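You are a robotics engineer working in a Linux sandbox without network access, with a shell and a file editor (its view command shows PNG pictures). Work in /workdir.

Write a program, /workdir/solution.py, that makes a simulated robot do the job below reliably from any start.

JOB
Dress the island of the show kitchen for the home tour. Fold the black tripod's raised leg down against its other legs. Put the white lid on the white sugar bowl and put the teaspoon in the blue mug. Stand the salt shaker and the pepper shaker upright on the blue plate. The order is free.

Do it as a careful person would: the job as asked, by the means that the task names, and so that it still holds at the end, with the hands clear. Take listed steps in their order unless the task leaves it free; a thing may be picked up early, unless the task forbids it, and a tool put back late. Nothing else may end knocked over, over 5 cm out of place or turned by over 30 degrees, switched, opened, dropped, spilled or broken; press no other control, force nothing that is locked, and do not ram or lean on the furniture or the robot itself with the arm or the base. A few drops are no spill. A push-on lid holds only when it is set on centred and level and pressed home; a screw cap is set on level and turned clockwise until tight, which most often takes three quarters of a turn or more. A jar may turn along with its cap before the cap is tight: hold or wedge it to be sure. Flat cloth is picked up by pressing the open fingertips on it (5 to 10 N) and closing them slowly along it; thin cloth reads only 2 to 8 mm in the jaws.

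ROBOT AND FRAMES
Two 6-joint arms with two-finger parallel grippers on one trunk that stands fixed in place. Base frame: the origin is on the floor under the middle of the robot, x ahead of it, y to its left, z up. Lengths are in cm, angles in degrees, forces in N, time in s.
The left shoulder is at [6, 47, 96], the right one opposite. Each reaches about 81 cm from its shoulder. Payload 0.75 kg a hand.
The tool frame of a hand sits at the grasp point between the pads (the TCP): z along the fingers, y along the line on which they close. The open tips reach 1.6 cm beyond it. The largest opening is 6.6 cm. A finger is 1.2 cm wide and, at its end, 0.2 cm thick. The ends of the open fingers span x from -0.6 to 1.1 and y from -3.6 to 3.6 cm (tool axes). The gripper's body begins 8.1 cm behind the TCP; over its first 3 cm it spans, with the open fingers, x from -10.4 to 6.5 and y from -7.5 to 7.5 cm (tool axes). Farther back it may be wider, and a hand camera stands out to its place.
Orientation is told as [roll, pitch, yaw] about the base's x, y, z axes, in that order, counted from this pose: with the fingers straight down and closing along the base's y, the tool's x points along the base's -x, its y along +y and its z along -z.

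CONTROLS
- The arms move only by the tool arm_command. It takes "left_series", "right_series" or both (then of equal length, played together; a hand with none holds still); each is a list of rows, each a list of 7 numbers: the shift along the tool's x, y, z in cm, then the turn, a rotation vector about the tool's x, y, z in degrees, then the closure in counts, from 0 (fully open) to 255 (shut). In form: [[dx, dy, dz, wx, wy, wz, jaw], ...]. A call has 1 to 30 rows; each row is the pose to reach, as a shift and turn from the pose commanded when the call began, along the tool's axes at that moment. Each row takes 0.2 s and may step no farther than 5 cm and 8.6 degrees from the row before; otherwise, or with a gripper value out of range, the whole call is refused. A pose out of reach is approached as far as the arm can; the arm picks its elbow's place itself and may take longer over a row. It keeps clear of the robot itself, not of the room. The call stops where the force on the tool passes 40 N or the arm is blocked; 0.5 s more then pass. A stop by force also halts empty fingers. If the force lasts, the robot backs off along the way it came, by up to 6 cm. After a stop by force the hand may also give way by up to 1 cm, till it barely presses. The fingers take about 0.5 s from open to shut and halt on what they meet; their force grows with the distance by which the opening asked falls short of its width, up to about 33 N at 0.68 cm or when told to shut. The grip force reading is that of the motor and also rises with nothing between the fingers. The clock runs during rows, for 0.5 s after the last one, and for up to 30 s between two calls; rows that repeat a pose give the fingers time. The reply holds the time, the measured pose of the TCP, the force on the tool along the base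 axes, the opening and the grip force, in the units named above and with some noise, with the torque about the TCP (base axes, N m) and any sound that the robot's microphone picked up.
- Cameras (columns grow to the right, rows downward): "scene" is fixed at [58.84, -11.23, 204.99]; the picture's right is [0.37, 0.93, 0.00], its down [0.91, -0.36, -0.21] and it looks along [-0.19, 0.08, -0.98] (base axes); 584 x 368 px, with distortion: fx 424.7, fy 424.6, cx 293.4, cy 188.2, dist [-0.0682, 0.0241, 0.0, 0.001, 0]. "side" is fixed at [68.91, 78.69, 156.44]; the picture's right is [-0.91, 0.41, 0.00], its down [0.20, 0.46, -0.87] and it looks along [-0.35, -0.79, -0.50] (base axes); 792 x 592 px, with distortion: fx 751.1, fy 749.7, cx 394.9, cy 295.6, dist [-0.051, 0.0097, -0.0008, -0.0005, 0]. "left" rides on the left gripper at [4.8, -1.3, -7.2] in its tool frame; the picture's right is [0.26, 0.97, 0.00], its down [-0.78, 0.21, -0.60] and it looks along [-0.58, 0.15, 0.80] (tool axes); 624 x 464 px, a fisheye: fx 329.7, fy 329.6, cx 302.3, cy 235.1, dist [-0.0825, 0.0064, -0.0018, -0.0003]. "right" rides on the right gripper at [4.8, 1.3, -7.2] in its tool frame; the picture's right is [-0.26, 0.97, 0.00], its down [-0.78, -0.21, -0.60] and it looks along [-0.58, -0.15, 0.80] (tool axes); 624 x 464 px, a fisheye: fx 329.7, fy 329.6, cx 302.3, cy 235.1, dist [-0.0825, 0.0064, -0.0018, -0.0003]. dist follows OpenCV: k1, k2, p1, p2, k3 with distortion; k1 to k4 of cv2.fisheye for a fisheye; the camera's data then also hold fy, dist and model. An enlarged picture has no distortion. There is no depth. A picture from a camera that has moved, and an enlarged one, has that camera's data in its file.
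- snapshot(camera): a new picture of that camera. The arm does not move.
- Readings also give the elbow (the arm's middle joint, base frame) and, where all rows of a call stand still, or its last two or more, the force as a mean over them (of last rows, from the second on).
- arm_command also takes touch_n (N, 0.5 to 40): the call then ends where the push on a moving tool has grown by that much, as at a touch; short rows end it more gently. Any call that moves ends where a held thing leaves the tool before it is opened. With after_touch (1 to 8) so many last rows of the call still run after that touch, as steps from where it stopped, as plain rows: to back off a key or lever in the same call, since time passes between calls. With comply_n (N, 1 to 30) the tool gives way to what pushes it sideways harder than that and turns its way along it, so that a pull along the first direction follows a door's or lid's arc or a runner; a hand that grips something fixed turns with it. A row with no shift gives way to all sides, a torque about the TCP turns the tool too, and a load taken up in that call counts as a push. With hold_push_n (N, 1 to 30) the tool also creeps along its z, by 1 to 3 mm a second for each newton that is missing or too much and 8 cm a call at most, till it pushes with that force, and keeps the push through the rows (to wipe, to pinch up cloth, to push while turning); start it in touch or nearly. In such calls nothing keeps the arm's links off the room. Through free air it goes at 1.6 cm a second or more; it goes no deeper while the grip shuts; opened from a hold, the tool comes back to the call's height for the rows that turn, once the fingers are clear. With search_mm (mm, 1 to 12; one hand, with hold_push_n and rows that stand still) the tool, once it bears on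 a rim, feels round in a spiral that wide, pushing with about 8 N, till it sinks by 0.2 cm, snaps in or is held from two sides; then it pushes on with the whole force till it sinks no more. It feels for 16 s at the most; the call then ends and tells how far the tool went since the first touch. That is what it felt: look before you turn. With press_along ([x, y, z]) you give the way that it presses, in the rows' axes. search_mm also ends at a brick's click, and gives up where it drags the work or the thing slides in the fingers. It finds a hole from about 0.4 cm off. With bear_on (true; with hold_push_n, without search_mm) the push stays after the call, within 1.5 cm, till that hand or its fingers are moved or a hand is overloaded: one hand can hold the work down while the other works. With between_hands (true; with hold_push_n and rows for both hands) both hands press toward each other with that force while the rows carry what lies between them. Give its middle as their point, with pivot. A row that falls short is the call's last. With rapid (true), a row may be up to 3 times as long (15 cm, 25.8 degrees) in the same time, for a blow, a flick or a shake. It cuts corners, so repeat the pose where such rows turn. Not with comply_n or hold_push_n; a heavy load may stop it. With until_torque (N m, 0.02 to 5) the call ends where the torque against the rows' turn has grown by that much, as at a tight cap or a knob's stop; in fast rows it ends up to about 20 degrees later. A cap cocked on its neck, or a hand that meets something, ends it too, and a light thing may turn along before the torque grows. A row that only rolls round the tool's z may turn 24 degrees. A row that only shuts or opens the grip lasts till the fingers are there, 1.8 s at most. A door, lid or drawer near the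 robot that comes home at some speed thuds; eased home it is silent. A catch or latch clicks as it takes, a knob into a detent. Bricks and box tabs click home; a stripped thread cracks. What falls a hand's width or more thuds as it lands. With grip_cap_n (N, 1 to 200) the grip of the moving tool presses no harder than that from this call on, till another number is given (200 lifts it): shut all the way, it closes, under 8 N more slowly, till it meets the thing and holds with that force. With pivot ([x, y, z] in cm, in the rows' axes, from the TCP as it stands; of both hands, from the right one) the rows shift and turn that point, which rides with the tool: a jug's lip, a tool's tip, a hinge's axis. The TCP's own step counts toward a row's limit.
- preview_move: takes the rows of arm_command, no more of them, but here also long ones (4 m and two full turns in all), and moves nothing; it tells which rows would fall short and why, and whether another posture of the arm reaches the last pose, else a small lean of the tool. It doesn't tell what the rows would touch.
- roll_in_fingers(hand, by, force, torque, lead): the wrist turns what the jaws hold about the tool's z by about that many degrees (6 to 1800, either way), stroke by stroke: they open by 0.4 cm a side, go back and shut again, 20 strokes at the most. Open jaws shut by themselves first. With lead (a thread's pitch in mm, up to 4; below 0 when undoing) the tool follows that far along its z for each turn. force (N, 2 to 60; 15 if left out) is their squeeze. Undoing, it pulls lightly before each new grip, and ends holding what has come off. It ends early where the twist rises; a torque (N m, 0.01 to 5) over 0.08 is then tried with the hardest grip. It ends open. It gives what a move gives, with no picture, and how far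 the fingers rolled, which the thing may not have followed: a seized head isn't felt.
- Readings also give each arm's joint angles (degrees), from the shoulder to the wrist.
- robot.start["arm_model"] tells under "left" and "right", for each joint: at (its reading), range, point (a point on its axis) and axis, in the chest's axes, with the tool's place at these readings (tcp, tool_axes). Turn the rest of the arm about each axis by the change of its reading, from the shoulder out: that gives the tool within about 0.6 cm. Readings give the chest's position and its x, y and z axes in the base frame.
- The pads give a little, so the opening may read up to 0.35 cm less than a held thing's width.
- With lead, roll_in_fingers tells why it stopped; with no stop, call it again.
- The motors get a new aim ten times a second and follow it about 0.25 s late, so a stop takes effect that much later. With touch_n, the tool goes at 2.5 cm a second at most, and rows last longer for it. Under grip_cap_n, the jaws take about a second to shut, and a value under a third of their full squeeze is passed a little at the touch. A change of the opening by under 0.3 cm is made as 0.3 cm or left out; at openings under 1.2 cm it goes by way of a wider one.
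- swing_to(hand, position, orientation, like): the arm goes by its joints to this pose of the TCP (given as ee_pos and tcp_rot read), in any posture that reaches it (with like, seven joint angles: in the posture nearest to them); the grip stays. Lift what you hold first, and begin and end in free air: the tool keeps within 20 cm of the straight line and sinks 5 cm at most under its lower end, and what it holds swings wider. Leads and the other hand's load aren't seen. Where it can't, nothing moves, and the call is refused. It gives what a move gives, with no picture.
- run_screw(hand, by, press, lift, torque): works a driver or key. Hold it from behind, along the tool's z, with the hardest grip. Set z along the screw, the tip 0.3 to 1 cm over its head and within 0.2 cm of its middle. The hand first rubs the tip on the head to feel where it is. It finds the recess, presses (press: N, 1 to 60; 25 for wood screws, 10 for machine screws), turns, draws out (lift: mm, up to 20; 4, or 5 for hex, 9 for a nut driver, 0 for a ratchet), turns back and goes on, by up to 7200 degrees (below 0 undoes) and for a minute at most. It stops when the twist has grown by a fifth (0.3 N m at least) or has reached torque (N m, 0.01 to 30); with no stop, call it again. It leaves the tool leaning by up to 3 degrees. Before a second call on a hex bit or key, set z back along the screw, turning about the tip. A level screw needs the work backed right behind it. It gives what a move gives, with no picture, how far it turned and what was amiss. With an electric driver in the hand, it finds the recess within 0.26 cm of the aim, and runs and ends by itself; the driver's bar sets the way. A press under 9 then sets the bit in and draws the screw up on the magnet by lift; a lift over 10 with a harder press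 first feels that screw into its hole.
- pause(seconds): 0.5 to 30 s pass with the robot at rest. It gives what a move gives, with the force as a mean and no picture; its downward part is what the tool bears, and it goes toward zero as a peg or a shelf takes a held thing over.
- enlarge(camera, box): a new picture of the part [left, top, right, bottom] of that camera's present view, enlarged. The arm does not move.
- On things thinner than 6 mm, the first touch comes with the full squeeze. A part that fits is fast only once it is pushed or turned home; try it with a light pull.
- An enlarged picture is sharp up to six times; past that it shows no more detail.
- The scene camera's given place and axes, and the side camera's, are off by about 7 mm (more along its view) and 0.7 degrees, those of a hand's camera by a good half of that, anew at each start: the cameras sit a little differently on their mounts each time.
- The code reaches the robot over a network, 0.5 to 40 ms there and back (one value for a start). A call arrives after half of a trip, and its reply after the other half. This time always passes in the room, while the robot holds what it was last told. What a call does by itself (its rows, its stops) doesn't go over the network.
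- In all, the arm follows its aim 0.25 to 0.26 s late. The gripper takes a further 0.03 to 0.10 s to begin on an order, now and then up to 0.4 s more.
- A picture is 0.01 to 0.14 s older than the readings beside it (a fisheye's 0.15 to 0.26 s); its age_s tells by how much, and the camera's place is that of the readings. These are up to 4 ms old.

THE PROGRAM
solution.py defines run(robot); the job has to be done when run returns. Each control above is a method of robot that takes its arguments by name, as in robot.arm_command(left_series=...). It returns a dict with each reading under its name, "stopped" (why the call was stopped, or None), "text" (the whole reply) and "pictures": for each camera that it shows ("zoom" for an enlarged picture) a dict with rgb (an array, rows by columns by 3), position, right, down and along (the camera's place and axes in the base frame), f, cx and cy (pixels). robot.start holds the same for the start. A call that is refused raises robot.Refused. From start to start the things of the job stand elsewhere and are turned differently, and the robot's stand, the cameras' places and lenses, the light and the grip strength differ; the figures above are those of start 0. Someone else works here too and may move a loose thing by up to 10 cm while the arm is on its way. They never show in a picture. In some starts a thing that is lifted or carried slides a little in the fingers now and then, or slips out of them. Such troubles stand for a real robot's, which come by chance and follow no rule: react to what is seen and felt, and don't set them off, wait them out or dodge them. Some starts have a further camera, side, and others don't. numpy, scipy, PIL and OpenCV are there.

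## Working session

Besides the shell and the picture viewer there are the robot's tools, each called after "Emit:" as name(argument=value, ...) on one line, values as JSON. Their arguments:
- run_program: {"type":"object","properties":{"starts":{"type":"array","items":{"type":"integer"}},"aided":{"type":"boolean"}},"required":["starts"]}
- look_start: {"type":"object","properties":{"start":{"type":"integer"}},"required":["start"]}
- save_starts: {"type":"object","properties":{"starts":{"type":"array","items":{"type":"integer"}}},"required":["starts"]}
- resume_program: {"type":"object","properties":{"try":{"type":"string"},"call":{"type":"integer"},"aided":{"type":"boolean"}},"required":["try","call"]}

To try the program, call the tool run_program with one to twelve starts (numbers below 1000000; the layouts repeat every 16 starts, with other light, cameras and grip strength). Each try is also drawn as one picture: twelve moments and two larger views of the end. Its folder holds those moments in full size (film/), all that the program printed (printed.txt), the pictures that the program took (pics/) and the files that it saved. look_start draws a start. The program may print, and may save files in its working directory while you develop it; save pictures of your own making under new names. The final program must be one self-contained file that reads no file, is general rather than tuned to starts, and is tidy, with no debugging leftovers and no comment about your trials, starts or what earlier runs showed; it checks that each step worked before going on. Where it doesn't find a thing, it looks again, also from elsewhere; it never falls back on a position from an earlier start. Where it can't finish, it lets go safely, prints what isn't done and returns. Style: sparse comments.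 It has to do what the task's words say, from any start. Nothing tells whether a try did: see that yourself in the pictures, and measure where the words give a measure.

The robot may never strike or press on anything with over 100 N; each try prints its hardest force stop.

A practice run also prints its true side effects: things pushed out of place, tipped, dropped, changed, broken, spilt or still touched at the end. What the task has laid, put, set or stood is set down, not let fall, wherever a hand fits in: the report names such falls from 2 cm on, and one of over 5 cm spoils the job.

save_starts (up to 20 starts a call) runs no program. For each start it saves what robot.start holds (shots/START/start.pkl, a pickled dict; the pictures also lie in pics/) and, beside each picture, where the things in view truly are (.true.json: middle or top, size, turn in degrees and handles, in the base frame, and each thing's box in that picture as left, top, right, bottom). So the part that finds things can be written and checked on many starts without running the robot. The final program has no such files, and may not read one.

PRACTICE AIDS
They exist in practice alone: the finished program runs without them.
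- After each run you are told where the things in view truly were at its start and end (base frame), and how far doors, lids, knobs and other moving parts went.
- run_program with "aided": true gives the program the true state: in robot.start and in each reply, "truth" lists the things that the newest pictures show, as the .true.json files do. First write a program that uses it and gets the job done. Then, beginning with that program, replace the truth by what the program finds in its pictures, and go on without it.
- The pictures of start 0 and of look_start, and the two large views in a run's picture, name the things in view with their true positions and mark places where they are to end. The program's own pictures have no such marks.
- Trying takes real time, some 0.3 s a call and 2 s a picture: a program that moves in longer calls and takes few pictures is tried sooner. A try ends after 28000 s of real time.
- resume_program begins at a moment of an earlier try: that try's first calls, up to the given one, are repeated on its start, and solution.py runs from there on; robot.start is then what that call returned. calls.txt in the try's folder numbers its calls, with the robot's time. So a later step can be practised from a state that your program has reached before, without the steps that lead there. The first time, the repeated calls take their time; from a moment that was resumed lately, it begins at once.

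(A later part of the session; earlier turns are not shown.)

```bash
cd /workdir/dev; cat src/40_survey*
```

```text
# ---------------------------------------------------------------- finding things from above

COUNTER_COLOUR = np.array([1.14, 0.96, 0.9])


def ramp(value, low, high):
    return np.clip((value - low) / (high - low), 0, 1)


class Survey(Edges):
    """A picture from above, turned to look straight down, with the tone of each pixel."""

    def __init__(self, picture):
        grid, place = Grid(0.1), picture.pose.p
        view = picture.ideal((place[2] - TOP) / grid.step, (place[:2] - grid.low)[::-1] / grid.step)
        view.pose = Pose(place, np.array([[0.0, 1, 0], [1, 0, 0], [0, 0, -1]]))
        view.rgb, seen = picture.sample(grid.points(TOP))
        super().__init__(view)
        colours = blur(view.rgb, 1.0)
        middle = np.median(colours[240:500, 350:1250][seen[240:500, 350:1250]], 0)
        red, green, blue = np.moveaxis(np.log((colours + 4) / (middle + 4) * COUNTER_COLOUR, dtype=np.float32), -1, 0)
        plain = 1 - ramp(np.hypot(red - blue, 2 * green - red - blue), 0.13, 0.26)
        dark = 1 - ramp(green, -0.7, -0.2)
        bluish = ramp(blue - red, 0.25, 0.5)
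        small = sum(tone - cv2.morphologyEx(blur(tone, 2), cv2.MORPH_OPEN, disc(26)) for tone in (plain, bluish))
        contrast = blur(norm(self.slopes), 3)
        self.tones = {"grey": plain * seen, "white": plain * ramp(green, 0.05, 0.35), "dark": dark * seen,
                      "blue": bluish, "steel": np.clip(small, 0, 1) * (1 - dark)}
        self.tones["shade"] = self.tones["grey"] * (1 - self.tones["white"])
        self.tones["chrome"] = self.tones["steel"] * ramp(contrast, 0.03, 0.09)
        self.foreign = seen & ((plain * green > 0.4) | (green < -1.1) | (red - green > 0.7))
        self.claimed, self.spectra = np.zeros_like(self.hidden), {}

    def correlate(self, name, image, kernel):
        """The image's correlation with a kernel that is centred on pixel zero, at half the size."""
        if name not in self.spectra:
            self.spectra[name] = fft.fft2(sum(image[i::2, j::2] for i in (0, 1) for j in (0, 1)) / 4)
        return fft.ifft2(self.spectra[name] * np.conj(fft.fft2(kernel))).real

    def candidates(self, shape, count):
        """Poses at which the shape's top layer matches the picture's edges and tone best."""
        top = replace(shape, layers=shape.layers[:1])
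        middle = np.array([np.clip(self.view.pose.p[0], 44, 56), self.view.pose.p[1], TOP])
        height = TOP + self.outline(top, Pose(middle))[0][:, 2].mean()
        centre = self.view.project([*middle[:2], height])
        size = np.array(self.hidden.shape) // 2
        best, turns = np.zeros(size), np.zeros(size)
        for yaw in [0] if shape.round else range(0, 360, 4):
            pose = Pose(middle, rot_z(yaw))
            points, normals = self.outline(top, pose)
            columns, rows = np.round((self.view.project(pose.apply(points)) - centre) / 2).astype(int).T
            lines = np.zeros(size, np.complex64)
            np.add.at(lines, (rows, columns), np.square(normals @ [1, 1j]) / len(points))
            area = np.roll(self.tone_weights(top, pose)[0][::2, ::2], -np.round(centre[::-1] / 2).astype(int), (0, 1))
            tone = np.maximum(self.correlate(shape.tones[0], self.tones[shape.tones[0]], 4 * area), 0)
            match = (self.correlate("edges", self.directions, lines) + 0.3) * tone
            turns, best = np.where(match > best, yaw, turns), np.maximum(best, match)
        peaks = np.argwhere((best == ndimage.maximum_filter(best, 11)) & (best > 0.02))
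        peaks = peaks[np.argsort(-best[tuple(peaks.T)])[:count]]
        rays = np.c_[(2 * peaks[:, ::-1] + 0.5 - self.view.centre) / self.view.focal, np.ones(len(peaks))]
        places = meet_plane(self.view.pose.p, rays @ self.view.pose.R.T, height)
        return [Pose(np.r_[place[:2], TOP], rot_z(turns[tuple(peak)])) for place, peak in zip(places, peaks)]

    def tone_weights(self, shape, pose):
        """For each layer, weights that average over it; what surrounds a slim thing counts against it."""
        covered, weights = np.zeros_like(self.hidden), []
        for layer in shape.layers:
            before = covered.copy()
            draw_parts(self.view, layer, pose, covered)
            weights.append((covered - before) / np.float32(cv2.countNonZero(covered - before) + 1))
        if shape.tones[0] in ("steel", "chrome", "dark"):
            band = cv2.dilate(covered, disc(6)) - cv2.dilate(covered, disc(2))
            weights[0] -= band / np.float32(cv2.countNonZero(band) + 1)
        return weights

    def rating(self, shape, pose):
        shares = [np.vdot(self.tones[tone], w) for tone, w in zip(shape.tones, self.tone_weights(shape, pose))]
        return fit_score([self], shape, pose) * min(shares)

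    def find(self, shape, least, count=5):
        """The poses at which the shape is rated above least, best first."""
        rated = []
        for pose in self.candidates(shape, count):
            x, _ = search([self], shape, on_counter(pose), [0.6, 0.6] if shape.round else [0.8, 0.8, 4], tries=200)
            rated.append((self.rating(shape, on_counter(pose)(x)), on_counter(pose)(x)))
        found = []
        for rating, pose in sorted(rated, key=lambda entry: -entry[0]):
            if rating > least and all(norm(pose.p - other.p) > 3.5 for other in found):
                found.append(pose)
        return found

    def claim(self, shape, pose):
        """Keep what has been recognised from being taken for something else as well."""
        covered = np.zeros_like(self.hidden)
        draw_parts(self.view, shape.parts + shape.unseen, pose, covered)
        self.claimed |= cv2.dilate(covered, disc(8))
        for tone in ("steel", "chrome"):
            self.tones[tone] = self.tones[tone] * (1 - cv2.dilate(covered, disc(2)))
            self.spectra.pop(tone, None)

    def first(self, shape, least):
        for pose in self.find(shape, least):
            self.claim(replace(shape, unseen=[]) if shape is MUG else shape, pose)
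            return pose
        return None

    def handle_turn(self, mug):
        body = np.zeros_like(self.hidden)
        draw_parts(self.view, MUG.parts, mug, body)
        beyond = (self.tones["blue"] - 0.4) * (1 - cv2.dilate(body, disc(2)))

        def blueness(yaw):
            handle = np.zeros_like(body)
            draw_parts(self.view, MUG_HANDLE, Pose(mug.p, rot_z(yaw)), handle)
            return beyond[handle > 0].sum()

        return rot_z(max(range(0, 360, 4), key=blueness))

    def bowl_and_lid(self, covered):
        """The bowl's body and the lid on it, each fitted by itself."""
        seat = on_counter(covered.shifted(LID_SEAT * UP))
        lid = seat(search([self], LID, seat, [1.0, 1.0])[0])
        body, stand = replace(BOWL, layers=BOWL.layers[1:]), on_counter(covered)
        return stand(search([self.without(LID.parts, lid, 2)], body, stand, [1.0, 1.0])[0]), lid

    def mouth(self, mug):
        """The relative brightness of what shows within the mug's rim."""
        points = Grid(0.1, (-3.5, -3.5), (3.5, 3.5)).points(MUG_RIM)
        light = np.log(blur(self.view.sample(mug.p + points)[0].mean(-1), 1.0) + 12)[norm(points[..., :2]) < 3.1]
        return light - np.median(light)

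    def leg_opening(self, tripod):
        return max(range(54), key=lambda opening: fit_score([self], UPPER_LEG, tripod @ leg_pose(opening)))

    def clutter(self, beyond):
        """Posts round whatever else stands on the counter beyond some x; only a white plate is low."""
        plate = self.first(replace(PLATE, tones=("white",)), 0.15)
        posts = [[*plate.p[:2], 10.0, TOP + 3.5]] if plate else []
        grid = Grid(0.1)
        other = (blur(self.foreign, 4) > 0.5) & (self.claimed == 0) & (grid.points(TOP)[..., 0] > beyond)
        depth = cv2.distanceTransform(np.uint8(other), cv2.DIST_L2, 5)
        while depth.max() > 13:
            cell = np.unravel_index(depth.argmax(), depth.shape)
            posts.append([*grid.at(cell, 0)[:2], grid.step * depth[cell] + 1, TOP + 12])
            cv2.circle(depth, cell[::-1], int(depth[cell]) + 10, 0, -1)
        return Obstacles(posts)


@dataclass
class Things:
    """Where everything is; None or missing where it has not been found."""
    tripod: Pose = None
    opening: float = None
    lid: Pose = None
    bowl: Pose = None
    covered: bool = False
    mug: Pose = None
    mouth: np.ndarray = None
    filled: bool = False
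    spoon: Pose = None
    plate: Pose = None
    shakers: list = field(default_factory=list)
    clutter: Obstacles = Obstacles()

    def on_plate(self, shaker):
        return self.plate is not None and norm((shaker.p - self.plate.p)[:2]) < PLATE_FLAT - SHAKER_RADIUS + 0.4

    def loose_shakers(self):
        return [shaker for shaker in self.shakers if not self.on_plate(shaker)]

    def complete(self):
        needed = (self.tripod, self.bowl, self.lid or self.covered, self.mug, self.spoon or self.filled, self.plate)
        return all(needed) and len(self.shakers) == 2

    def add_missing(self, other):
        for name, *details in (["tripod", "opening"], ["bowl", "covered"], ["lid"], ["mug"], ["spoon"], ["plate"]):
            if getattr(self, name) is None:
                vars(self).update({key: getattr(other, key) for key in (name, *details)})
        new = [shaker for shaker in other.shakers if all(norm(shaker.p - old.p) > 3.5 for old in self.shakers)]
        self.shakers = (self.shakers + new)[:2]

    def bodies(self, *without):
        things = [(TRIPOD, self.tripod), (LID, self.lid), (COVERED_BOWL if self.covered else BOWL, self.bowl),
                  (FILLED_MUG if self.filled else MUG, self.mug), (SPOON, self.spoon), (PLATE, self.plate),
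                  *[(SHAKER, shaker) for shaker in self.shakers]]
        if self.tripod and all(self.tripod is not other for other in without):
            things += [(LEG, self.tripod @ leg_pose(self.opening + doubt)) for doubt in (-4, 5)]
        return [(shape, pose) for shape, pose in things if pose and all(pose is not other for other in without)]

    def obstacles(self, *without):
        return sum(itertools.starmap(Obstacles.around, self.bodies(*without)), self.clutter)


def find_things(survey, lid_set=False, empty_mouth=None):
    """A lid counts as on only once it has been set down properly; the mug as filled once its mouth has changed."""
    things = Things(tripod=survey.first(TRIPOD, 0.14), mug=survey.first(MUG, 0.15), bowl=survey.first(BOWL, 0.45))
    if things.tripod:
        things.opening = survey.leg_opening(things.tripod)
        survey.claim(LEG, things.tripod @ leg_pose(things.opening))
    if things.mug:
        things.mug = Pose(things.mug.p, survey.handle_turn(things.mug))
        survey.claim(MUG, things.mug)
        things.mouth = survey.mouth(things.mug)
        things.filled = empty_mouth is not None and np.sum(np.abs(things.mouth - empty_mouth) > 0.2) >= 5
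    if things.bowl:
        things.lid = survey.first(LID, 0.55)
    elif covered := survey.first(COVERED_BOWL, 0.45):
        things.bowl, lid = survey.bowl_and_lid(covered)
        things.covered = lid_set and norm((lid.p - things.bowl.p)[:2]) < 0.3
        things.lid = None if things.covered else lid.shifted(0.3 * UP)
    things.plate = next(iter(survey.find(PLATE, 0.4, count=2)), None)
    things.spoon = survey.first(SPOON, 0.42 if things.filled else 0.31)
    things.filled &= things.spoon is None
    for cap in survey.find(CAP, 0.14, count=8)[:2]:
        if things.on_plate(cap):
            top = cap.p + 8.1 * UP
            cap = Pose(meet_plane(survey.view.pose.p, top - survey.view.pose.p, top[2] + PLATE_FLOOR) - 8.1 * UP)
        things.shakers.append(cap)
    for shape, pose in [(PLATE, things.plate)] * bool(things.plate) + [(SHAKER, shaker) for shaker in things.shakers]:
        survey.claim(shape, pose)
    things.clutter = survey.clutter(things.tripod.p[0] if things.tripod else 45)
    return things
```

```bash
cd /workdir/dev; cat src/60_job*
```

```text
# ---------------------------------------------------------------- the job

# Tool position (left arm; mirrored for the right), turn from the arm's own direction, tilt and roll.
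CALIBRATION_VIEWS = [(42, 25, 114, 0, 0, 0), (35, 35, 115, 30, 50, 0), (50, 35, 114, 75, 50, 0),
                     (35, 20, 114, 90, 40, -165), (35, 35, 115, 45, 50, -150), (55, 20, 115, 0, 50, 150),
                     (35, 35, 115, -45, 40, 150), (40, 5, 114, -30, 50, 0)]
SEARCH_VIEWS = [(38, 25, 128, 0, 35, -150), (46, 45, 124, 0, 35, -150), (54, 35, 120, 0, 35, -150),
                (30, 35, 122, 0, 35, -150), (30, 15, 124, 0, 35, -150), (38, 5, 124, 0, 50, -150),
                (55, 20, 115, 0, 50, -150)]
OVER_EVERYTHING = Obstacles(floor=TOP + 17.5)
OVER_THE_THINGS = Obstacles(floor=TOP + 10)
HOLDERS = {"bowl": BOWL, "mug": MUG, "plate": PLATE}
FOLDED = 4
AWKWARD = 14
RECOGNISED = 0.25
MOST_TRIES = 5


def parked(arm):
    return arm.joints_for(Pose(np.array([23, arm.outward * 64, 118.0]), hand_axes(arm.outward * 45, 0)))


def is_parked(arm):
    return norm(arm.pose.p - arm.true_pose(parked(arm)).p) < 3


def confirm(sights, name, shape, pose):
    """The pose of a thing that should still be about where it was found."""
    spread = [0.6, 0.6] if shape.round else [0.6, 0.6, 5]
    x, score = search(sights, shape, on_counter(pose), spread)
    if score < RECOGNISED or (np.abs(x) > 1.5 * np.array(spread)).any():
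        raise Moved(f"the {name} is not where it was")
    return on_counter(pose)(x)


def lie_of(sights, cargo, found):
    """Which way up a thing lies; the usual way, unless another fits clearly better."""
    if len(cargo.lies) == 1:
        return cargo.lies[0]
    scores = [search(sights, cargo.shape, on_counter(found @ lie), [0.6, 0.6, 5])[1] for lie in cargo.lies]
    return cargo.lies[np.argmax([scores[0] + 0.04, *scores[1:]])]


@dataclass
class Load:
    """What a hand holds, where it was taken from, and its pose in the tool's frame."""
    arm: Arm
    cargo: Cargo
    source: Pose
    held: Pose

    @property
    def pose(self):
        return self.arm.pose @ self.held

    def tool_for(self, pose):
        return pose @ self.held.inverse()

    def apart(self, one, other):
        return norm(one.apply(self.cargo.spine) - other.apply(self.cargo.spine)).max()

    def gripped(self):
        return self.cargo.held_gaps[0] < self.arm.gap < self.cargo.held_gaps[1]

    def measure(self, close, overhead):
        """Fit how the thing sits in the fingers; it counts as having slid only if a small shift does not do."""
        tool, shape, slides = self.arm.pose, self.cargo.shape, np.array(self.cargo.slides)
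        sights = [close, overhead] if overhead.shown(shape, self.pose) > 80 else [close]
        shift, settled = search(sights, shape, self.pose.shifted, [0.25] * 3, tries=600)
        if settled > RECOGNISED:
            self.held = tool.inverse() @ self.pose.shifted(shift)

        foot, head = self.held.apply(self.cargo.spine)
        along, closing = unit((head - foot) * [1, 0, 1]), np.array([0.0, 1, 0])
        axes = np.array([along, np.cross(closing, along), closing])
        pivot = foot + along * (([PAD_X, 0, 0.8] - foot) @ along)

        def placing(x):
            x = np.r_[x, np.zeros(6 - len(x))]
            change = Pose(pivot + x[[0, 1, 3]] @ axes, from_rotvec(x[[5, 4, 2]] @ axes))
            return tool @ change @ self.held.shifted(-pivot)

        sights = [close] if shape.round else sights
        best, to_beat = self.pose, max(fit_score(sights, shape, self.pose), RECOGNISED) + self.cargo.doubt
        for x, _ in search(sights, shape, placing, 0.2 * slides), wide_search(sights, shape, placing, slides):
            pose = placing(refine(sights, shape, placing, np.r_[x, 0, 0, 0], [*2 * slides, 0.4, 6, 6]))
            if fit_score(sights, shape, pose) > to_beat:
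                best, to_beat = pose, fit_score(sights, shape, pose)
        self.held = tool.inverse() @ best


class Job:
    def __init__(self, robot):
        self.robot = robot
        self.arms = [Arm(robot, side) for side in ("left", "right")]
        self.scene = View(robot.start["pictures"]["scene"])
        self.grain = self.empty_mouth = None
        self.things, self.obstacles = Things(), OVER_EVERYTHING
        self.lid_set, self.vain_searches = False, 0

    # ------------------------------------------------------------ looking

    def tour(self, arm, views):
        """Stop at each of these views that the arm can reach, high over the counter."""
        for x, y, z, turn, tilt, roll in views:
            place = np.array([x, y * arm.outward, z], float)
            azimuth = heading(place - arm.shoulder) - turn * arm.outward
            q = arm.joints_for(Pose(place, hand_axes(azimuth, tilt, roll * arm.outward)))
            path = q is not None and route(arm, arm.read, q, OVER_EVERYTHING, hand_points(FULL_GAP))
            if path:
                with reported():
                    arm.hurry(path)
                    yield
        self.park(arm)

    def calibrate(self):
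        for arm in self.arms:
            arm.swing(parked(arm))
        for _ in range(2):
            mosaic = overhead_mosaic(self.robot)
            pictures = [[arm.picture() for _ in self.tour(arm, CALIBRATION_VIEWS)] for arm in self.arms]
            self.scene.pose = calibrate(self.arms, mosaic, pictures)
            self.grain = GrainMap(mosaic.placed(self.scene.pose))
            if all(len(arm.sightings) > len(CALIBRATION_VIEWS) / 2 for arm in self.arms):
                return
        raise Trouble("the hand cameras cannot be located over the counter")

    def overview(self):
        return find_things(Survey(overhead_mosaic(self.robot).placed(self.scene.pose)), self.lid_set, self.empty_mouth)

    def survey(self):
        """Find the things from above; for any that are missing, look again and then from the hands."""
        for arm in self.arms:
            self.park(arm)
        self.things = self.overview()
        if not self.things.complete():
            self.things = self.overview()
        if not self.things.complete() and self.vain_searches < 2:
            self.search_from_hands()
            self.vain_searches += not self.things.complete()
        self.obstacles = self.things.obstacles()

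    def search_from_hands(self):
        for arm in self.arms:
            for _ in self.tour(arm, (view for view in SEARCH_VIEWS if not self.things.complete())):
                with reported():
                    close = self.close_up(arm)
                    close.view.rgb = close.view.rgb * (close.hidden == 0)[..., None]
                    survey = Survey(close.view)
                    for shape, pose in self.things.bodies():
                        survey.claim(shape, pose)
                    self.things.add_missing(find_things(survey, self.lid_set))

    def glance(self, arm, point):
        """The edges in an enlarged overhead picture round a point, without the hand."""
        size = np.array(self.scene.rgb.shape[1::-1])
        span = size * 0.07 * self.scene.focal[0] / (self.scene.pose.p[2] - TOP)
        corner = np.clip(self.scene.project(point) - span / 2, 0, size - 1 - span)
        picture = self.robot.enlarge(camera="scene", box=np.r_[corner, corner + span].tolist())["pictures"]["zoom"]
        return Edges(View(picture).placed(self.scene.pose)).without(HAND_PARTS + finger_parts(arm.gap), arm.pose)

    def close_up(self, arm):
        return Edges(arm.look(self.grain)).without(finger_parts(arm.gap), arm.pose)

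    def watch(self, load):
        """Check the grip and measure the load; returns the pictures with the load masked."""
        if not load.gripped():
            if load.cargo.shape.round and load.arm.gap < 0.3:
                load.arm.load = None
            raise Trouble(f"the {load.cargo.name} has slipped in the fingers")
        sights = [self.close_up(load.arm), self.glance(load.arm, load.pose.p)]
        load.measure(*sights)
        return [edges.without(load.cargo.shape.parts, load.pose) for edges in sights]

    # ------------------------------------------------------------ getting clear

    @staticmethod
    def rise(arm, floor, outline):
        """Lift the hand till the outline is over this height, or as far as the arm can."""
        needed = floor + 1 - arm.pose.apply(outline)[:, 2].min()
        for share in (1, 0.6, 0.3):
            q = raised(arm, arm.read, share * needed)
            path = q is not None and straight_path(arm, arm.read, q)
            if path and needed > 0.5:
                return arm.follow(path)

    def park(self, arm):
        """Take a hand out of the overhead camera's view."""
        obstacles, hand = self.obstacles + OVER_THE_THINGS, hand_points(round(arm.gap, 1))
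        for _ in range(3):
            with reported():
                if not is_parked(arm):
                    self.rise(arm, obstacles.floor, hand)
                    if path := route(arm, arm.read, parked(arm), obstacles, hand, 3.0):
                        arm.hurry(path)
                    else:
                        self.rise(arm, OVER_EVERYTHING.floor, hand)
                if not arm.aim_known or not is_parked(arm):
                    arm.swing(parked(arm))
                return

    @staticmethod
    def withdraw(arm):
        """Back the fingers out along their own line, as far as the arm can."""
        for distance in (STAND_OFF, 3.0, 1.5):
            if arm.joints_for(backed(arm.pose, distance)) is not None:
                return arm.move(backed(arm.pose, distance), step=0.8)

    def recover(self):
        """Set down what is held and get the hands out from among the things."""
        for arm in self.arms:
            for action in (self.put_back, self.put_back, self.lower_and_let_go, self.lower_and_let_go, self.let_go):
                if arm.load:
                    with reported():
                        action(arm.load)
            if not is_parked(arm):
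                with reported():
                    self.withdraw(arm)

    def put_back(self, load):
        self.deliver(load, laid_down(load.cargo, free_places(load.cargo, load.source, self.things)))

    def lower_and_let_go(self, load):
        arm = load.arm
        drop = self.obstacles.drop(arm.pose.apply(laden(load.cargo, load.held.inverse())))
        arm.move(arm.pose.shifted(-max(drop - 0.2, 0) * UP), step=0.5, learn=False)
        self.let_go(load)

    # ------------------------------------------------------------ the steps

    def fold_leg(self):
        arm, axes, path = plan_fold(self.arms, self.things)
        arm.open_to(0)
        arm.hurry(path)
        tripod = self.things.tripod
        tripod = confirm([self.glance(arm, tripod.apply([6, 0, 3]))], "tripod", TRIPOD, tripod)
        widest = min(self.things.opening + 8, WIDEST_OPENING)
        arm.move(pressing(tripod, widest, axes), within=0.2)
        tripod = confirm([self.glance(arm, tripod.apply([6, 0, 3]))], "tripod", TRIPOD, tripod)
        arc = [arm.joints_for(pressing(tripod, opening, axes)) for opening in np.linspace(widest, 0, 24)]
        if any(q is None for q in arc):
            raise Trouble("the tripod's leg is out of reach")
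        arm.follow(arc, learn=False)
        arm.move(pressing(tripod, 0, axes, beyond=0.5), step=0.3, learn=False)
        arm.move(backed(pressing(tripod, 15, axes), 2), learn=False)

    def take(self, cargo, plan):
        """Close in on a thing, looking again at each stage, then grasp and lift it."""
        arm, found = plan.arm, plan.pick.thing
        arm.open_to(cargo.wide)
        arm.hurry(plan.approach)
        sights = [self.close_up(arm), self.glance(arm, found.p)]
        lie = lie_of(sights, cargo, found)
        thing, grip = confirm(sights, cargo.name, cargo.shape, found @ lie), lie.inverse() @ plan.grip
        for distance, step, within in ((1.4, 1.0, 0.2), (0, 0.4, 0.12)):
            arm.move(backed(thing @ grip, distance), step, within)
            thing = confirm([self.close_up(arm)], cargo.name, cargo.shape, thing)
        for deeper in (0, 0.3):
            tool = (thing @ grip).shifted(-deeper * UP)
            if deeper or norm(tool.p - arm.pose.p) > 0.3:
                arm.move(tool, step=0.4, within=0.15, learn=not deeper)
            arm.open_to(cargo.width + 0.6, rows=4)
            arm.open_to(0)
            load = Load(arm, cargo, plan.source, arm.pose.inverse() @ thing)
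            if load.gripped():
                arm.load, self.obstacles = load, self.things.obstacles(plan.source)
                arm.move(arm.pose.shifted(LIFT * UP), step=0.6)
                self.watch(load)
                return load
            arm.open_to(cargo.wide, rows=3)
            thing = confirm([self.close_up(arm)], cargo.name, cargo.shape, thing)
        raise Trouble(f"the fingers missed the {cargo.name}")

    def holder_shift(self, sights, name):
        """How far the thing that takes the load has shifted since the survey."""
        before = getattr(self.things, name)
        shift = confirm(sights, name, HOLDERS[name], before).p - before.p
        return shift if norm(shift) > 0.15 else np.zeros(3)

    def set_down(self, load, goal, place):
        """Lower a load from above its place in stages; tells whether it has come to rest there."""
        arm, planned, target = load.arm, load.held, place
        for height in (goal.near, 0):
            sights = self.watch(load)
            if load.apart(load.held, planned) > 0.6:
                return False
            if goal.holder:
                target = place.shifted(self.holder_shift(sights, goal.holder))
            arm.move(load.tool_for(goal.above(target, max(height, goal.near))), within=0.3 * load.cargo.slack)
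        arm.move(load.tool_for(target).shifted(-0.1 * UP), step=max(0.25, goal.near / 15), learn=False)
        sights = self.watch(load)
        if goal.holder:
            target = place.shifted(self.holder_shift(sights, goal.holder))
        return load.apart(load.pose, target) < load.cargo.slack

    def deliver(self, load, goal):
        """Carry a load to a goal and set it down; when it slides in the fingers, the way is planned anew."""
        arm = load.arm
        for _ in range(5):
            place, path = plan_delivery(arm, load.cargo, load.held.inverse(), goal, self.obstacles)
            arm.follow(path)
            over = arm.pose
            try:
                if self.set_down(load, goal, place.thing):
                    return self.let_go(load)
            finally:
                if arm.load and norm(over.p - arm.pose.p) > 0.5:
                    arm.move(Pose(over.p, arm.pose.R), step=0.6)
        raise Trouble(f"the {load.cargo.name} does not come to rest")

    def let_go(self, load):
        arm, cargo = load.arm, load.cargo
        self.obstacles += Obstacles.around(cargo.shape, load.pose)
        arm.open_to(max(arm.gap, 0.9) + 0.5)
        arm.load = None
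        arm.open_to(cargo.loose, rows=2)
        self.withdraw(arm)

    def find_again(self, load, name):
        """Look for a holder that has been moved, if need be with the hand taken back out of the view."""
        arm, things = load.arm, self.things
        seen = self.overview()
        if getattr(seen, name) is None:
            height = HOLDERS[name].points[:, 2].max()
            goal = laid_down(load.cargo, free_places(load.cargo, load.source, things), hover=height + 2)
            obstacles = self.obstacles + Obstacles(floor=TOP + height)
            arm.follow(plan_delivery(arm, load.cargo, load.held.inverse(), goal, obstacles)[1])
            seen = self.overview()
        if getattr(seen, name) is None:
            raise Trouble(f"the {name} is not to be seen")
        things.shakers = [shaker for shaker in things.shakers if shaker is load.source or not things.on_plate(shaker)]
        things.shakers += [shaker for shaker in seen.shakers
                           if seen.on_plate(shaker) and norm((shaker.p - load.pose.p)[:2]) > 2 * SHAKER_RADIUS]
        setattr(things, name, getattr(seen, name))
        self.obstacles = things.obstacles(load.source)

    def carry(self, cargo, sources, aim):
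        goal = aim(self.arms, self.things)
        plan = plan_transfer(self.arms, cargo, sources, goal, self.things)
        if plan is None or plan.cost > AWKWARD:
            staged = plan_staging(self.arms, cargo, sources[0], goal, self.things)
            plan = staged if staged and (plan is None or staged.cost < plan.cost - 3) else plan
        if plan is None:
            raise Trouble(f"no safe way found to carry the {cargo.name}")
        load = self.take(cargo, plan)
        try:
            self.deliver(load, plan.goal)
        except Moved:
            self.find_again(load, goal.holder)
            self.deliver(load, aim(self.arms, self.things))

    def place_lid(self):
        self.lid_set = False
        self.carry(LID_CARGO, [self.things.lid], on_bowl)
        self.lid_set = True

    def place_spoon(self):
        self.empty_mouth = self.things.mouth
        self.carry(SPOON_CARGO, [self.things.spoon], in_mug)

    def place_shaker(self):
        self.carry(SHAKER_CARGO, self.things.loose_shakers(), on_plate)

    def open_steps(self):
        """Each step that is not done yet, with its action if the things for it have been found."""
        things = self.things
        standing = len(things.shakers) - len(things.loose_shakers())
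        steps = [("fold the tripod's leg", things.tripod and things.opening <= FOLDED, things.tripod, self.fold_leg),
                 ("put the lid on the bowl", things.covered, things.lid and things.bowl, self.place_lid),
                 ("put the teaspoon in the mug", things.filled, things.spoon and things.mug, self.place_spoon)]
        steps += [(f"stand the {order} shaker on the plate", standing > k, things.loose_shakers() and things.plate,
                   self.place_shaker) for k, order in enumerate(("first", "second"))]
        return {name: action if ready else None for name, done, ready, action in steps if not done}

    def work(self):
        tries = collections.Counter()
        while True:
            self.survey()
            steps = self.open_steps()
            name = next((name for name, action in steps.items() if action and tries[name] < MOST_TRIES), None)
            if name is None:
                return
            tries[name] += 1
            try:
                steps[name]()
            except MISHAPS as mishap:
                print(f"Trying to {name}: {mishap}")
                self.recover()


def run(robot):
    job = Job(robot)
    with reported():
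        job.calibrate()
        job.work()
    undone = job.open_steps()
    print("Not done: " + "; ".join(undone) if undone else "The island is dressed.")
```

```bash
cd /workdir/dev; cat src/30_route* src/50_plan*
```

```text
# ---------------------------------------------------------------- keeping clear

# Cross-sections of a finger: tool z, lowest and highest x, inner and outer y beyond half the gap.
FINGER = np.array([[1.6, -0.25, 0.85, 0.0, 0.25], [0.0, -0.9, 1.25, 0.1, 0.8], [-2.0, -1.6, 1.7, 0.25, 1.75],
                   [-4.0, -2.35, 2.6, 0.4, 2.5], [-5.5, -2.75, 2.75, 0.5, 2.65], [-7.0, -2.1, 2.1, 0.5, 2.65]])


def box_points(*ranges, spacing=1.5):
    axes = [np.linspace(low, high, math.ceil((high - low) / spacing) + 1) for low, high in ranges]
    points = np.array(list(itertools.product(*axes)))
    return points[(points[..., None] == np.array(ranges)).any((1, 2))]


HAND_PARTS = [box_points((-2.2, 2.2), (-7.5, 7.5), (-10.5, -8.1), spacing=2.2),
              box_points((-3.4, 3.4), (-2.6, 2.6), (-22, -10), spacing=2.6),
              box_points((-11, -5), (-2.5, 2.5), (-14, -9), spacing=2.5),
              box_points((4.2, 6.4), (-2.3, 2.3), (-8.8, -7.0), spacing=2.3)]


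def finger_parts(gap):
    depths = np.r_[1.6, 0.8, np.arange(0, -7.1, -1)]
    sections = list(zip(depths, *(np.interp(-depths, -FINGER[:, 0], FINGER[:, k]) for k in range(1, 5))))
    parts = []
    for side in (-1, 1):
        rings = [[[x, side * (gap / 2 + y), z] for x in (x0, x1) for y in (y0, y1)] for z, x0, x1, y0, y1 in sections]
        parts += [np.array(a + b) for a, b in zip(rings, rings[1:])]
    return parts


@functools.lru_cache
def hand_points(gap):
    return np.unique(np.concatenate(HAND_PARTS + finger_parts(gap)), axis=0)


class Obstacles:
    """Upright posts (x, y, radius, top) on a level floor."""

    def __init__(self, posts=(), floor=TOP):
        self.posts, self.floor = np.reshape(posts, (-1, 4)), floor

    def __add__(self, other):
        return Obstacles(np.r_[self.posts, other.posts], max(self.floor, other.floor))

    @classmethod
    def around(cls, shape, pose):
        parts = [pose.apply(part) for layer in shape.layers for part in layer] + list(map(pose.apply, shape.unseen))
        middles = [(part.min(0) + part.max(0))[:2] / 2 for part in parts]
        return cls([[*c, norm(part[:, :2] - c).max(), part[:, 2].max()] for c, part in zip(middles, parts)])

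    def taller(self, by):
        return Obstacles(self.posts + [0, 0, 0, by], self.floor)

    def drop(self, points):
        """How far the points can sink before one of them meets something."""
        beside, above = self.gaps(points)
        return above[beside < 0].min(initial=points[:, 2].min() - self.floor)

    def gaps(self, points):
        """How far each point is beside, and above, each post."""
        return cdist(points[:, :2], self.posts[:, :2]) - self.posts[:, 2], points[:, 2:] - self.posts[:, 3]

    def clearance(self, points, floor=True):
        beside, above = self.gaps(points)
        apart = np.hypot(np.maximum(beside, 0), np.maximum(above, 0)) + np.minimum(np.maximum(beside, above), 0)
        return apart.min(initial=points[:, 2].min() - self.floor if floor else np.inf)

    def rise_needed(self, points, margin):
        beside, above = self.gaps(points)
        return (margin - above)[beside < margin].max(initial=max(self.floor + margin - points[:, 2].min(), 0))


def swept_points(arm, q, outline):
    """The outline that rides with the tool, and the underside of the forearm."""
    _, joints, axes = arm.chain(q)
    forearm = np.linspace(joints[2], joints[3], 9)[:, None] + 2.5 * np.outer((-1, 0, 1), axes[2]) - 3.5 * UP
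    return np.r_[arm.true_pose(q).apply(outline), forearm.reshape(-1, 3)]


def joint_path(arm, start, end):
    count = math.ceil(max(np.abs(end - start).max() / 6, norm(arm.true_pose(end).p - arm.true_pose(start).p) / 2, 1))
    return list(np.linspace(start, end, count + 1)[1:])


def straight_path(arm, start, end):
    a, b = arm.true_pose(start), arm.true_pose(end)
    count = math.ceil(max(norm(b.p - a.p) / 1.5, norm(to_rotvec(b.R @ a.R.T)) / 4, 1))
    path = [arm.joints_for(a.towards(b, (k + 1) / count)) for k in range(count - 1)] + [end]
    smooth = all(q is not None for q in path) and np.abs(np.diff([start] + path, axis=0)).max() < 25
    return path if smooth else None


def raised(arm, q, rise):
    """Joints that hold the tool this much higher, drawn in or tipped up where needed."""
    if rise < 0.05:
        return q
    pose = arm.true_pose(q)
    out = unit((pose.p - arm.shoulder) * [1, 1, 0])
    for tip, back in itertools.product((0, 5, 10, 20, 35, -10), (0, 1, 2, 4, 7)):
        higher = arm.joints_for(pose.nudged(np.r_[UP * rise - back * out, tip * np.cross(out, UP)]))
        if higher is not None and higher[2] > min(q[2], STRETCHED) - 8 and np.abs(higher - q).max() < 90:
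            return higher
    return None


def route(arm, start, end, obstacles, outline, margin=1.8, level=False):
    """A way between two joint vectors that rises only as far as it must; with level, in a straight line."""
    way = (straight_path if level else joint_path)(arm, start, end)
    if way is None:
        return None
    way = [start] + way
    clouds = [swept_points(arm, q, outline) for q in way]
    ends = [min(margin, obstacles.clearance(clouds[k])) for k in (0, -1)]
    travel = np.r_[0, np.cumsum(norm(np.diff(clouds, axis=0)).max(1))]
    margins = np.minimum(margin, np.minimum(ends[0] + 0.4 * travel, ends[1] + 0.4 * (travel[-1] - travel)))
    for extra in (-0.1, 0.8, 2.0):
        rises = np.array([obstacles.rise_needed(cloud, m + extra) for cloud, m in zip(clouds, margins)])
        rises = (ndimage.maximum_filter1d(rises, 3) - 0.8 * np.abs(travel - travel[:, None])).max(1)
        stops = [start] + [raised(arm, q, rise) for q, rise in zip(way, rises)] + [end]
        if any(q is None for q in stops):
            return None
        path = [q for a, b in zip(stops, stops[1:]) for q in straight_path(arm, a, b) or joint_path(arm, a, b)]
        if min(obstacles.clearance(swept_points(arm, q, outline)) for q in path) > min(*ends, 0.7 * margin) - 0.2:
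            return path
    return None


# ---------------------------------------------------------------- planning

STAND_OFF, LIFT = 5.0, 1.8
PAD_X = 0.3
YAWS = range(0, 360, 15)


def grip_at(point, axes, depth):
    """The tool's pose, in a thing's frame, that has this point on the pads at tool z = depth."""
    return Pose(point - axes @ [PAD_X, 0, depth], axes)


def spoon_grip(lean, roll):
    """The handle's edges pinched with the fingertips, which lean toward the spoon's bowl."""
    height = 0.55 * math.sin(math.radians(abs(lean))) - 0.04
    return grip_at(np.array([-3.2, 0, height]), hand_axes(0, lean, roll), 1.6)


def overturned(shape, slope):
    axes = rot_y(slope) @ rot_x(180)
    return Pose(-(shape.points @ axes[2]).min() * UP, axes)


@dataclass
class Cargo:
    """A kind of thing to carry."""
    name: str
    shape: Shape
    spine: list  # two points on its long axis
    width: float
    held_gaps: tuple  # the least and the most that the fingers read while they hold it
    wide: float  # the openings to take it and to leave it
    loose: float
    slides: tuple  # how far it may slide along and across its spine, and pivot
    doubt: float  # by how much a fit must improve to show that it has
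    slack: float  # how far from its place it may be let go
    grips: list  # (tool pose in its frame, cost) pairs
    lies: tuple = (Pose(np.zeros(3)),)  # the ways in which it can rest, the usual one first


LID_CARGO = Cargo(
    "lid", LID, [(0, 0, 0), (0, 0, 4)], width=1.9, held_gaps=(0.7, 2.4), wide=4.6, loose=3.6,
    slides=(0.7, 0.9, 25), doubt=0.17, slack=0.35,
    grips=[(grip_at(KNOB_HEIGHT * UP, hand_axes(0, tilt), 0.75), ((tilt - 45) / 18) ** 2)
           for tilt in (15, 30, 45, 54, 60, 64)])
SPOON_CARGO = Cargo(
    "teaspoon", SPOON, [(7, 0, 0.7), (-3.2, 0, 0.45)], width=0.8, held_gaps=(0.3, 1.2), wide=3.2, loose=2.4,
    slides=(2.5, 0.4, 30), doubt=0.2, slack=1.5,
    grips=[(spoon_grip(lean, roll), ((lean - 28) / 35) ** 2)
           for lean in (-35, -20, 0, 24, 35, 46) for roll in (0, 180)],
    lies=(Pose(np.zeros(3)), overturned(SPOON, 4.4)))
SHAKER_CARGO = Cargo(
    "shaker", SHAKER, [(0, 0, 0), (0, 0, 5)], width=3.9, held_gaps=(2.5, 4.5), wide=FULL_GAP, loose=5.6,
    slides=(2.8, 0.9, 20), doubt=0.1, slack=0.7,
    grips=[(grip_at(height * UP, hand_axes(0, tilt), 0.3), ((tilt - 50) / 18) ** 2 + 1.5 * (height - 4))
           for height in (4.0, 4.8) for tilt in (32, 44, 54, 61, 67)])


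@dataclass
class Goal:
    """Where a thing may go, as (pose, cost) pairs, and what it goes onto.

    It arrives hover away, pauses near away, and comes down halfway between upright and its stem.
    """
    places: list
    hover: float = LIFT
    near: float = 1.1
    holder: str = None
    stem: tuple = (0, 0, 0)

    def above(self, place, height):
        return place.shifted(height * unit(UP + place.R @ self.stem))


def upright_places(spot, cost=0.0):
    return [(Pose(spot, rot_z(yaw)), cost) for yaw in YAWS]


def on_bowl(arms, things):
    """Level, or tipped a little for the sake of reach."""
    level = upright_places(things.bowl.p + LID_SEAT * UP)
    return Goal(level + [(pose @ Pose(0.25 * UP, rot_y(-4)), 1.0) for pose, _ in level], hover=2.4, holder="bowl")


def in_mug(arms, things):
    """Bowl end just over the mug's floor, handle leaning toward the rim."""
    places = []
    for lean, short in itertools.product((-22, -12, 12, 22), (0.4, 1.0)):
        points = SPOON.points @ rot_y(90 - lean).T
        height = MUG_FLOOR + short - points[:, 2].min()
        at_rim = points[np.abs(points[:, 2] + height - MUG_RIM).argmin(), 0]
        rest = Pose(np.array([-np.sign(lean) * (MUG_MOUTH - 1.6) - at_rim, 0, height]), rot_y(90 - lean))
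        places += [(Pose(things.mug.p, rot_z(yaw)) @ rest, 0.5 * (abs(lean) < 20) + 4 * (short - 0.4)) for yaw in YAWS]
    return Goal(places, hover=11.0, near=9.5, holder="mug", stem=(-1, 0, 0))


def on_plate(arms, things):
    """Clear of a shaker that is on the plate already, or else leaving room for the second one opposite."""
    spots = [things.plate.p + rot_z(yaw) @ [2.9, 0, PLATE_FLOOR] for yaw in range(0, 360, 30)]
    standing = [shaker for shaker in things.shakers if things.on_plate(shaker)]
    places = []
    for spot, opposite in zip(spots, np.roll(spots, len(spots) // 2, 0)):
        if not standing:
            taken = things.obstacles(*things.shakers) + Obstacles.around(SHAKER, Pose(spot))
            goal = Goal(upright_places(opposite))
            later = [cost + stance.cost for arm, (grip, cost) in itertools.product(arms, SHAKER_CARGO.grips[1:5])
                     for stance in stances(arm, grip, goal, SHAKER_CARGO.loose, taken, keep=1)]
            places += upright_places(spot, min(later, default=50))
        elif min(norm((spot - other.p)[:2]) for other in standing) > 2 * SHAKER_RADIUS + 0.9:
            places += upright_places(spot)
    return Goal(places, hover=4.0, holder="plate")


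def free_places(cargo, source, things):
    """Poses on the bare counter round where a thing was found, and rather farther from the edge."""
    obstacles, outline = things.obstacles(source), cargo.shape.points[::7]
    edge = min(source.apply(outline)[:, 0].min(), things.mug.p[0] - 10 if things.mug else np.inf)
    places = []
    for x, y in itertools.product((0, 4, 9), range(-12, 13, 4)):
        for yaw in range(0, 360, 30):
            pose = Pose(np.r_[source.p[:2] + (x, y), TOP + 0.2], rot_z(heading(source.R[:, 0]) + yaw))
            points = pose.apply(outline)
            inland = points[:, 0].min() - edge
            if inland > -0.3 and obstacles.clearance(points, floor=False) > 1.5:
                places.append((pose, math.hypot(x, y) / 12 + max(2 - inland, 0)))
    return places


def laid_down(cargo, places, **details):
    return Goal([(pose @ lie, cost) for pose, cost in places for lie in cargo.lies], **details)


def backed(tool, by=STAND_OFF):
    return tool.shifted(-by * tool.R[:, 2])


def strain(q):
    """Grows as the arm stretches, the wrist straightens, or a joint nears its limit."""
    excess = [(57 - q[2]) / 9, (28 - q[4]) / 6, (q[4] - 112) / 6, (abs(q[3]) - 115) / 20, (abs(q[5]) - 145) / 15]
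    return np.square(np.maximum(excess, 0)).sum() + 0.3 * (q[3] / 90) ** 2 if q[2] > 34 else np.inf


def crowding(clearance, wanted=2.0, least=0.35):
    return 4 * (max(wanted - clearance, 0) / (wanted - least)) ** 2 if clearance > least else np.inf


@dataclass
class Stance:
    """A way to have the hand at a thing: the joints there, backed off, and above."""
    cost: float
    thing: Pose
    joints: list


def stances(arm, grip, goal, gap, obstacles, keep=6):
    """The best stances with this grip on a thing at any of the goal's places."""
    hand, found = hand_points(gap), []
    for pose, cost in goal.places:
        tool = pose @ grip
        q = arm.joints_for(tool)
        if q is not None and strain(q) < np.inf:
            joints = [q, arm.joints_for(backed(tool)), arm.joints_for(goal.above(pose, goal.hover) @ grip)]
            if all(other is not None and np.abs(other - q).max() < 50 for other in joints):
                found.append(Stance(cost + max(map(strain, joints)), pose, joints))
    best = []
    for stance in sorted(found, key=lambda stance: stance.cost):
        if len(best) >= keep and stance.cost > best[keep - 1].cost:
            break
        heights = (stance.thing @ grip).apply(hand)[:, 2] - TOP
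        clearance = min(obstacles.clearance(swept_points(arm, q, hand), floor=False) for q in stance.joints)
        stance.cost += crowding(clearance) + crowding(heights[hand[:, 2] < -3].min(), wanted=1.5, least=0.5)
        stance.cost += crowding(heights.min(), wanted=-0.1, least=-0.25)
        best = sorted(best + [stance], key=lambda stance: stance.cost)
    return [stance for stance in best[:keep] if stance.cost < np.inf]


def laden(cargo, grip):
    """The outline of the hand with a thing in it."""
    return np.r_[hand_points(cargo.width), grip.inverse().apply(cargo.shape.points[::5])]


def wrist_turn(start, end):
    return (np.abs(start - end)[3:].max() / 120) ** 2


def carry_route(arm, cargo, grip, start, end, obstacles):
    """Low over the bare counter, and over things with room for the cargo to slide in the fingers."""
    return route(arm, start, end, obstacles.taller(1.0), laden(cargo, grip), level=cargo.shape.round)


@dataclass
class Transfer:
    cost: float
    arm: Arm
    source: Pose
    grip: Pose
    pick: Stance
    place: Stance
    goal: Goal
    approach: list = None


def picks_of(arm, cargo, grip, source, obstacles, keep=6):
    turns = [(source @ Pose(np.zeros(3), rot_z(yaw)), 0) for yaw in (YAWS if cargo.shape.round else [0])]
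    return stances(arm, grip, Goal(turns), cargo.wide, obstacles, keep)


def plan_transfer(arms, cargo, sources, goal, things):
    """The cheapest way to take one of the sources to the goal, or None."""
    options = []
    for source in sources:
        others = things.obstacles(source)
        for arm, (grip, cost) in itertools.product(arms, cargo.grips):
            picks = picks_of(arm, cargo, grip, source, others)
            ends = stances(arm, grip, goal, cargo.loose, others, keep=12) if picks else []
            options += [Transfer(cost + pick.cost + place.cost + wrist_turn(pick.joints[2], place.joints[2]),
                                 arm, source, grip, pick, place, goal) for pick in picks for place in ends]
    for option in sorted(options, key=lambda option: option.cost)[:150]:
        arm, pick, others = option.arm, option.pick, things.obstacles(option.source)
        if carry_route(arm, cargo, option.grip, pick.joints[2], option.place.joints[2], others):
            option.approach = route(arm, arm.read, pick.joints[1], things.obstacles(), hand_points(cargo.wide), 4.0)
            if option.approach:
                return option
    return None


def plan_staging(arms, cargo, source, goal, things):
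    """A way to lay a thing elsewhere on the counter, from where it is easy to take it to the goal."""
    others = things.obstacles(source)
    finishes = [(arm, grip, cost + end.cost) for arm, (grip, cost) in itertools.product(arms, cargo.grips)
                for end in stances(arm, grip, goal, cargo.loose, others, keep=1)]
    places = []
    for pose, cost in free_places(cargo, source, things):
        onward = [rest + pick.cost for arm, grip, rest in finishes
                  for pick in stances(arm, grip, Goal([(pose, 0)]), cargo.wide, others)]
        if onward:
            places.append((pose, cost + min(onward)))
    return plan_transfer(arms, cargo, [source], laid_down(cargo, places), things)


def plan_delivery(arm, cargo, grip, goal, obstacles):
    """A stance at the goal for what the hand holds, and the way there."""
    ends = stances(arm, grip, goal, cargo.loose, obstacles, keep=25)
    for place in sorted(ends, key=lambda place: place.cost + wrist_turn(arm.read, place.joints[2])):
        path = carry_route(arm, cargo, grip, arm.read, place.joints[2], obstacles)
        if path:
            return place, path
    raise Trouble(f"no safe way found to set the {cargo.name} down")


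PRESS_LEVER = 8.0
WIDEST_OPENING = 56


def pressing(tripod, opening, axes, beyond=0.0):
    """The tool's pose with the shut fingertips on the upper leg's back, or this far beyond it."""
    leg = tripod @ leg_pose(opening)
    tips = np.concatenate([part[:4] for part in finger_parts(0) if part[0, 2] > 1.5]) @ axes.T
    lead = tips.mean(0) + leg.R[:, 2] * ((tips - tips.mean(0)) @ leg.R[:, 2]).min()
    return Pose(leg.apply([-PRESS_LEVER, 0, LEG_BACK - beyond]) - lead, axes)


def plan_fold(arms, things):
    """An arm, tool axes with which it can press the leg all the way down, and the way there."""
    tripod, hand, options = things.tripod, hand_points(0), []
    others = things.obstacles(tripod)
    openings = (min(things.opening + 8, WIDEST_OPENING), things.opening / 2, 0)
    for arm, yaw, tilt, roll in itertools.product(arms, YAWS, (0, 15, 30, 42), (0, 180)):
        axes = hand_axes(yaw, tilt, roll)
        joints = [arm.joints_for(pressing(tripod, opening, axes)) for opening in openings]
        if any(q is None for q in joints) or np.ptp(joints, axis=0).max() > 60:
            continue
        slant = max(angle_between(-axes[:, 2], (tripod @ leg_pose(opening)).R[:, 2]) for opening in openings)
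        cost = max(map(strain, joints)) + (slant / 45) ** 2
        for q, opening in zip(joints, openings):
            leg = Obstacles.around(LEG, tripod @ leg_pose(opening))
            cost += crowding(others.clearance(swept_points(arm, q, hand)))
            cost += crowding(leg.clearance(swept_points(arm, q, hand[hand[:, 2] < -3])), least=0)
        options.append((cost, arm, axes))
    for cost, arm, axes in sorted(options, key=lambda option: option[0])[:20]:
        entry = arm.joints_for(backed(pressing(tripod, openings[0], axes), 3))
        path = cost < np.inf and entry is not None and route(arm, arm.read, entry, things.obstacles(), hand, 4.0)
        if path:
            return arm, axes, path
    raise Trouble("no safe way found to the tripod's leg")
```

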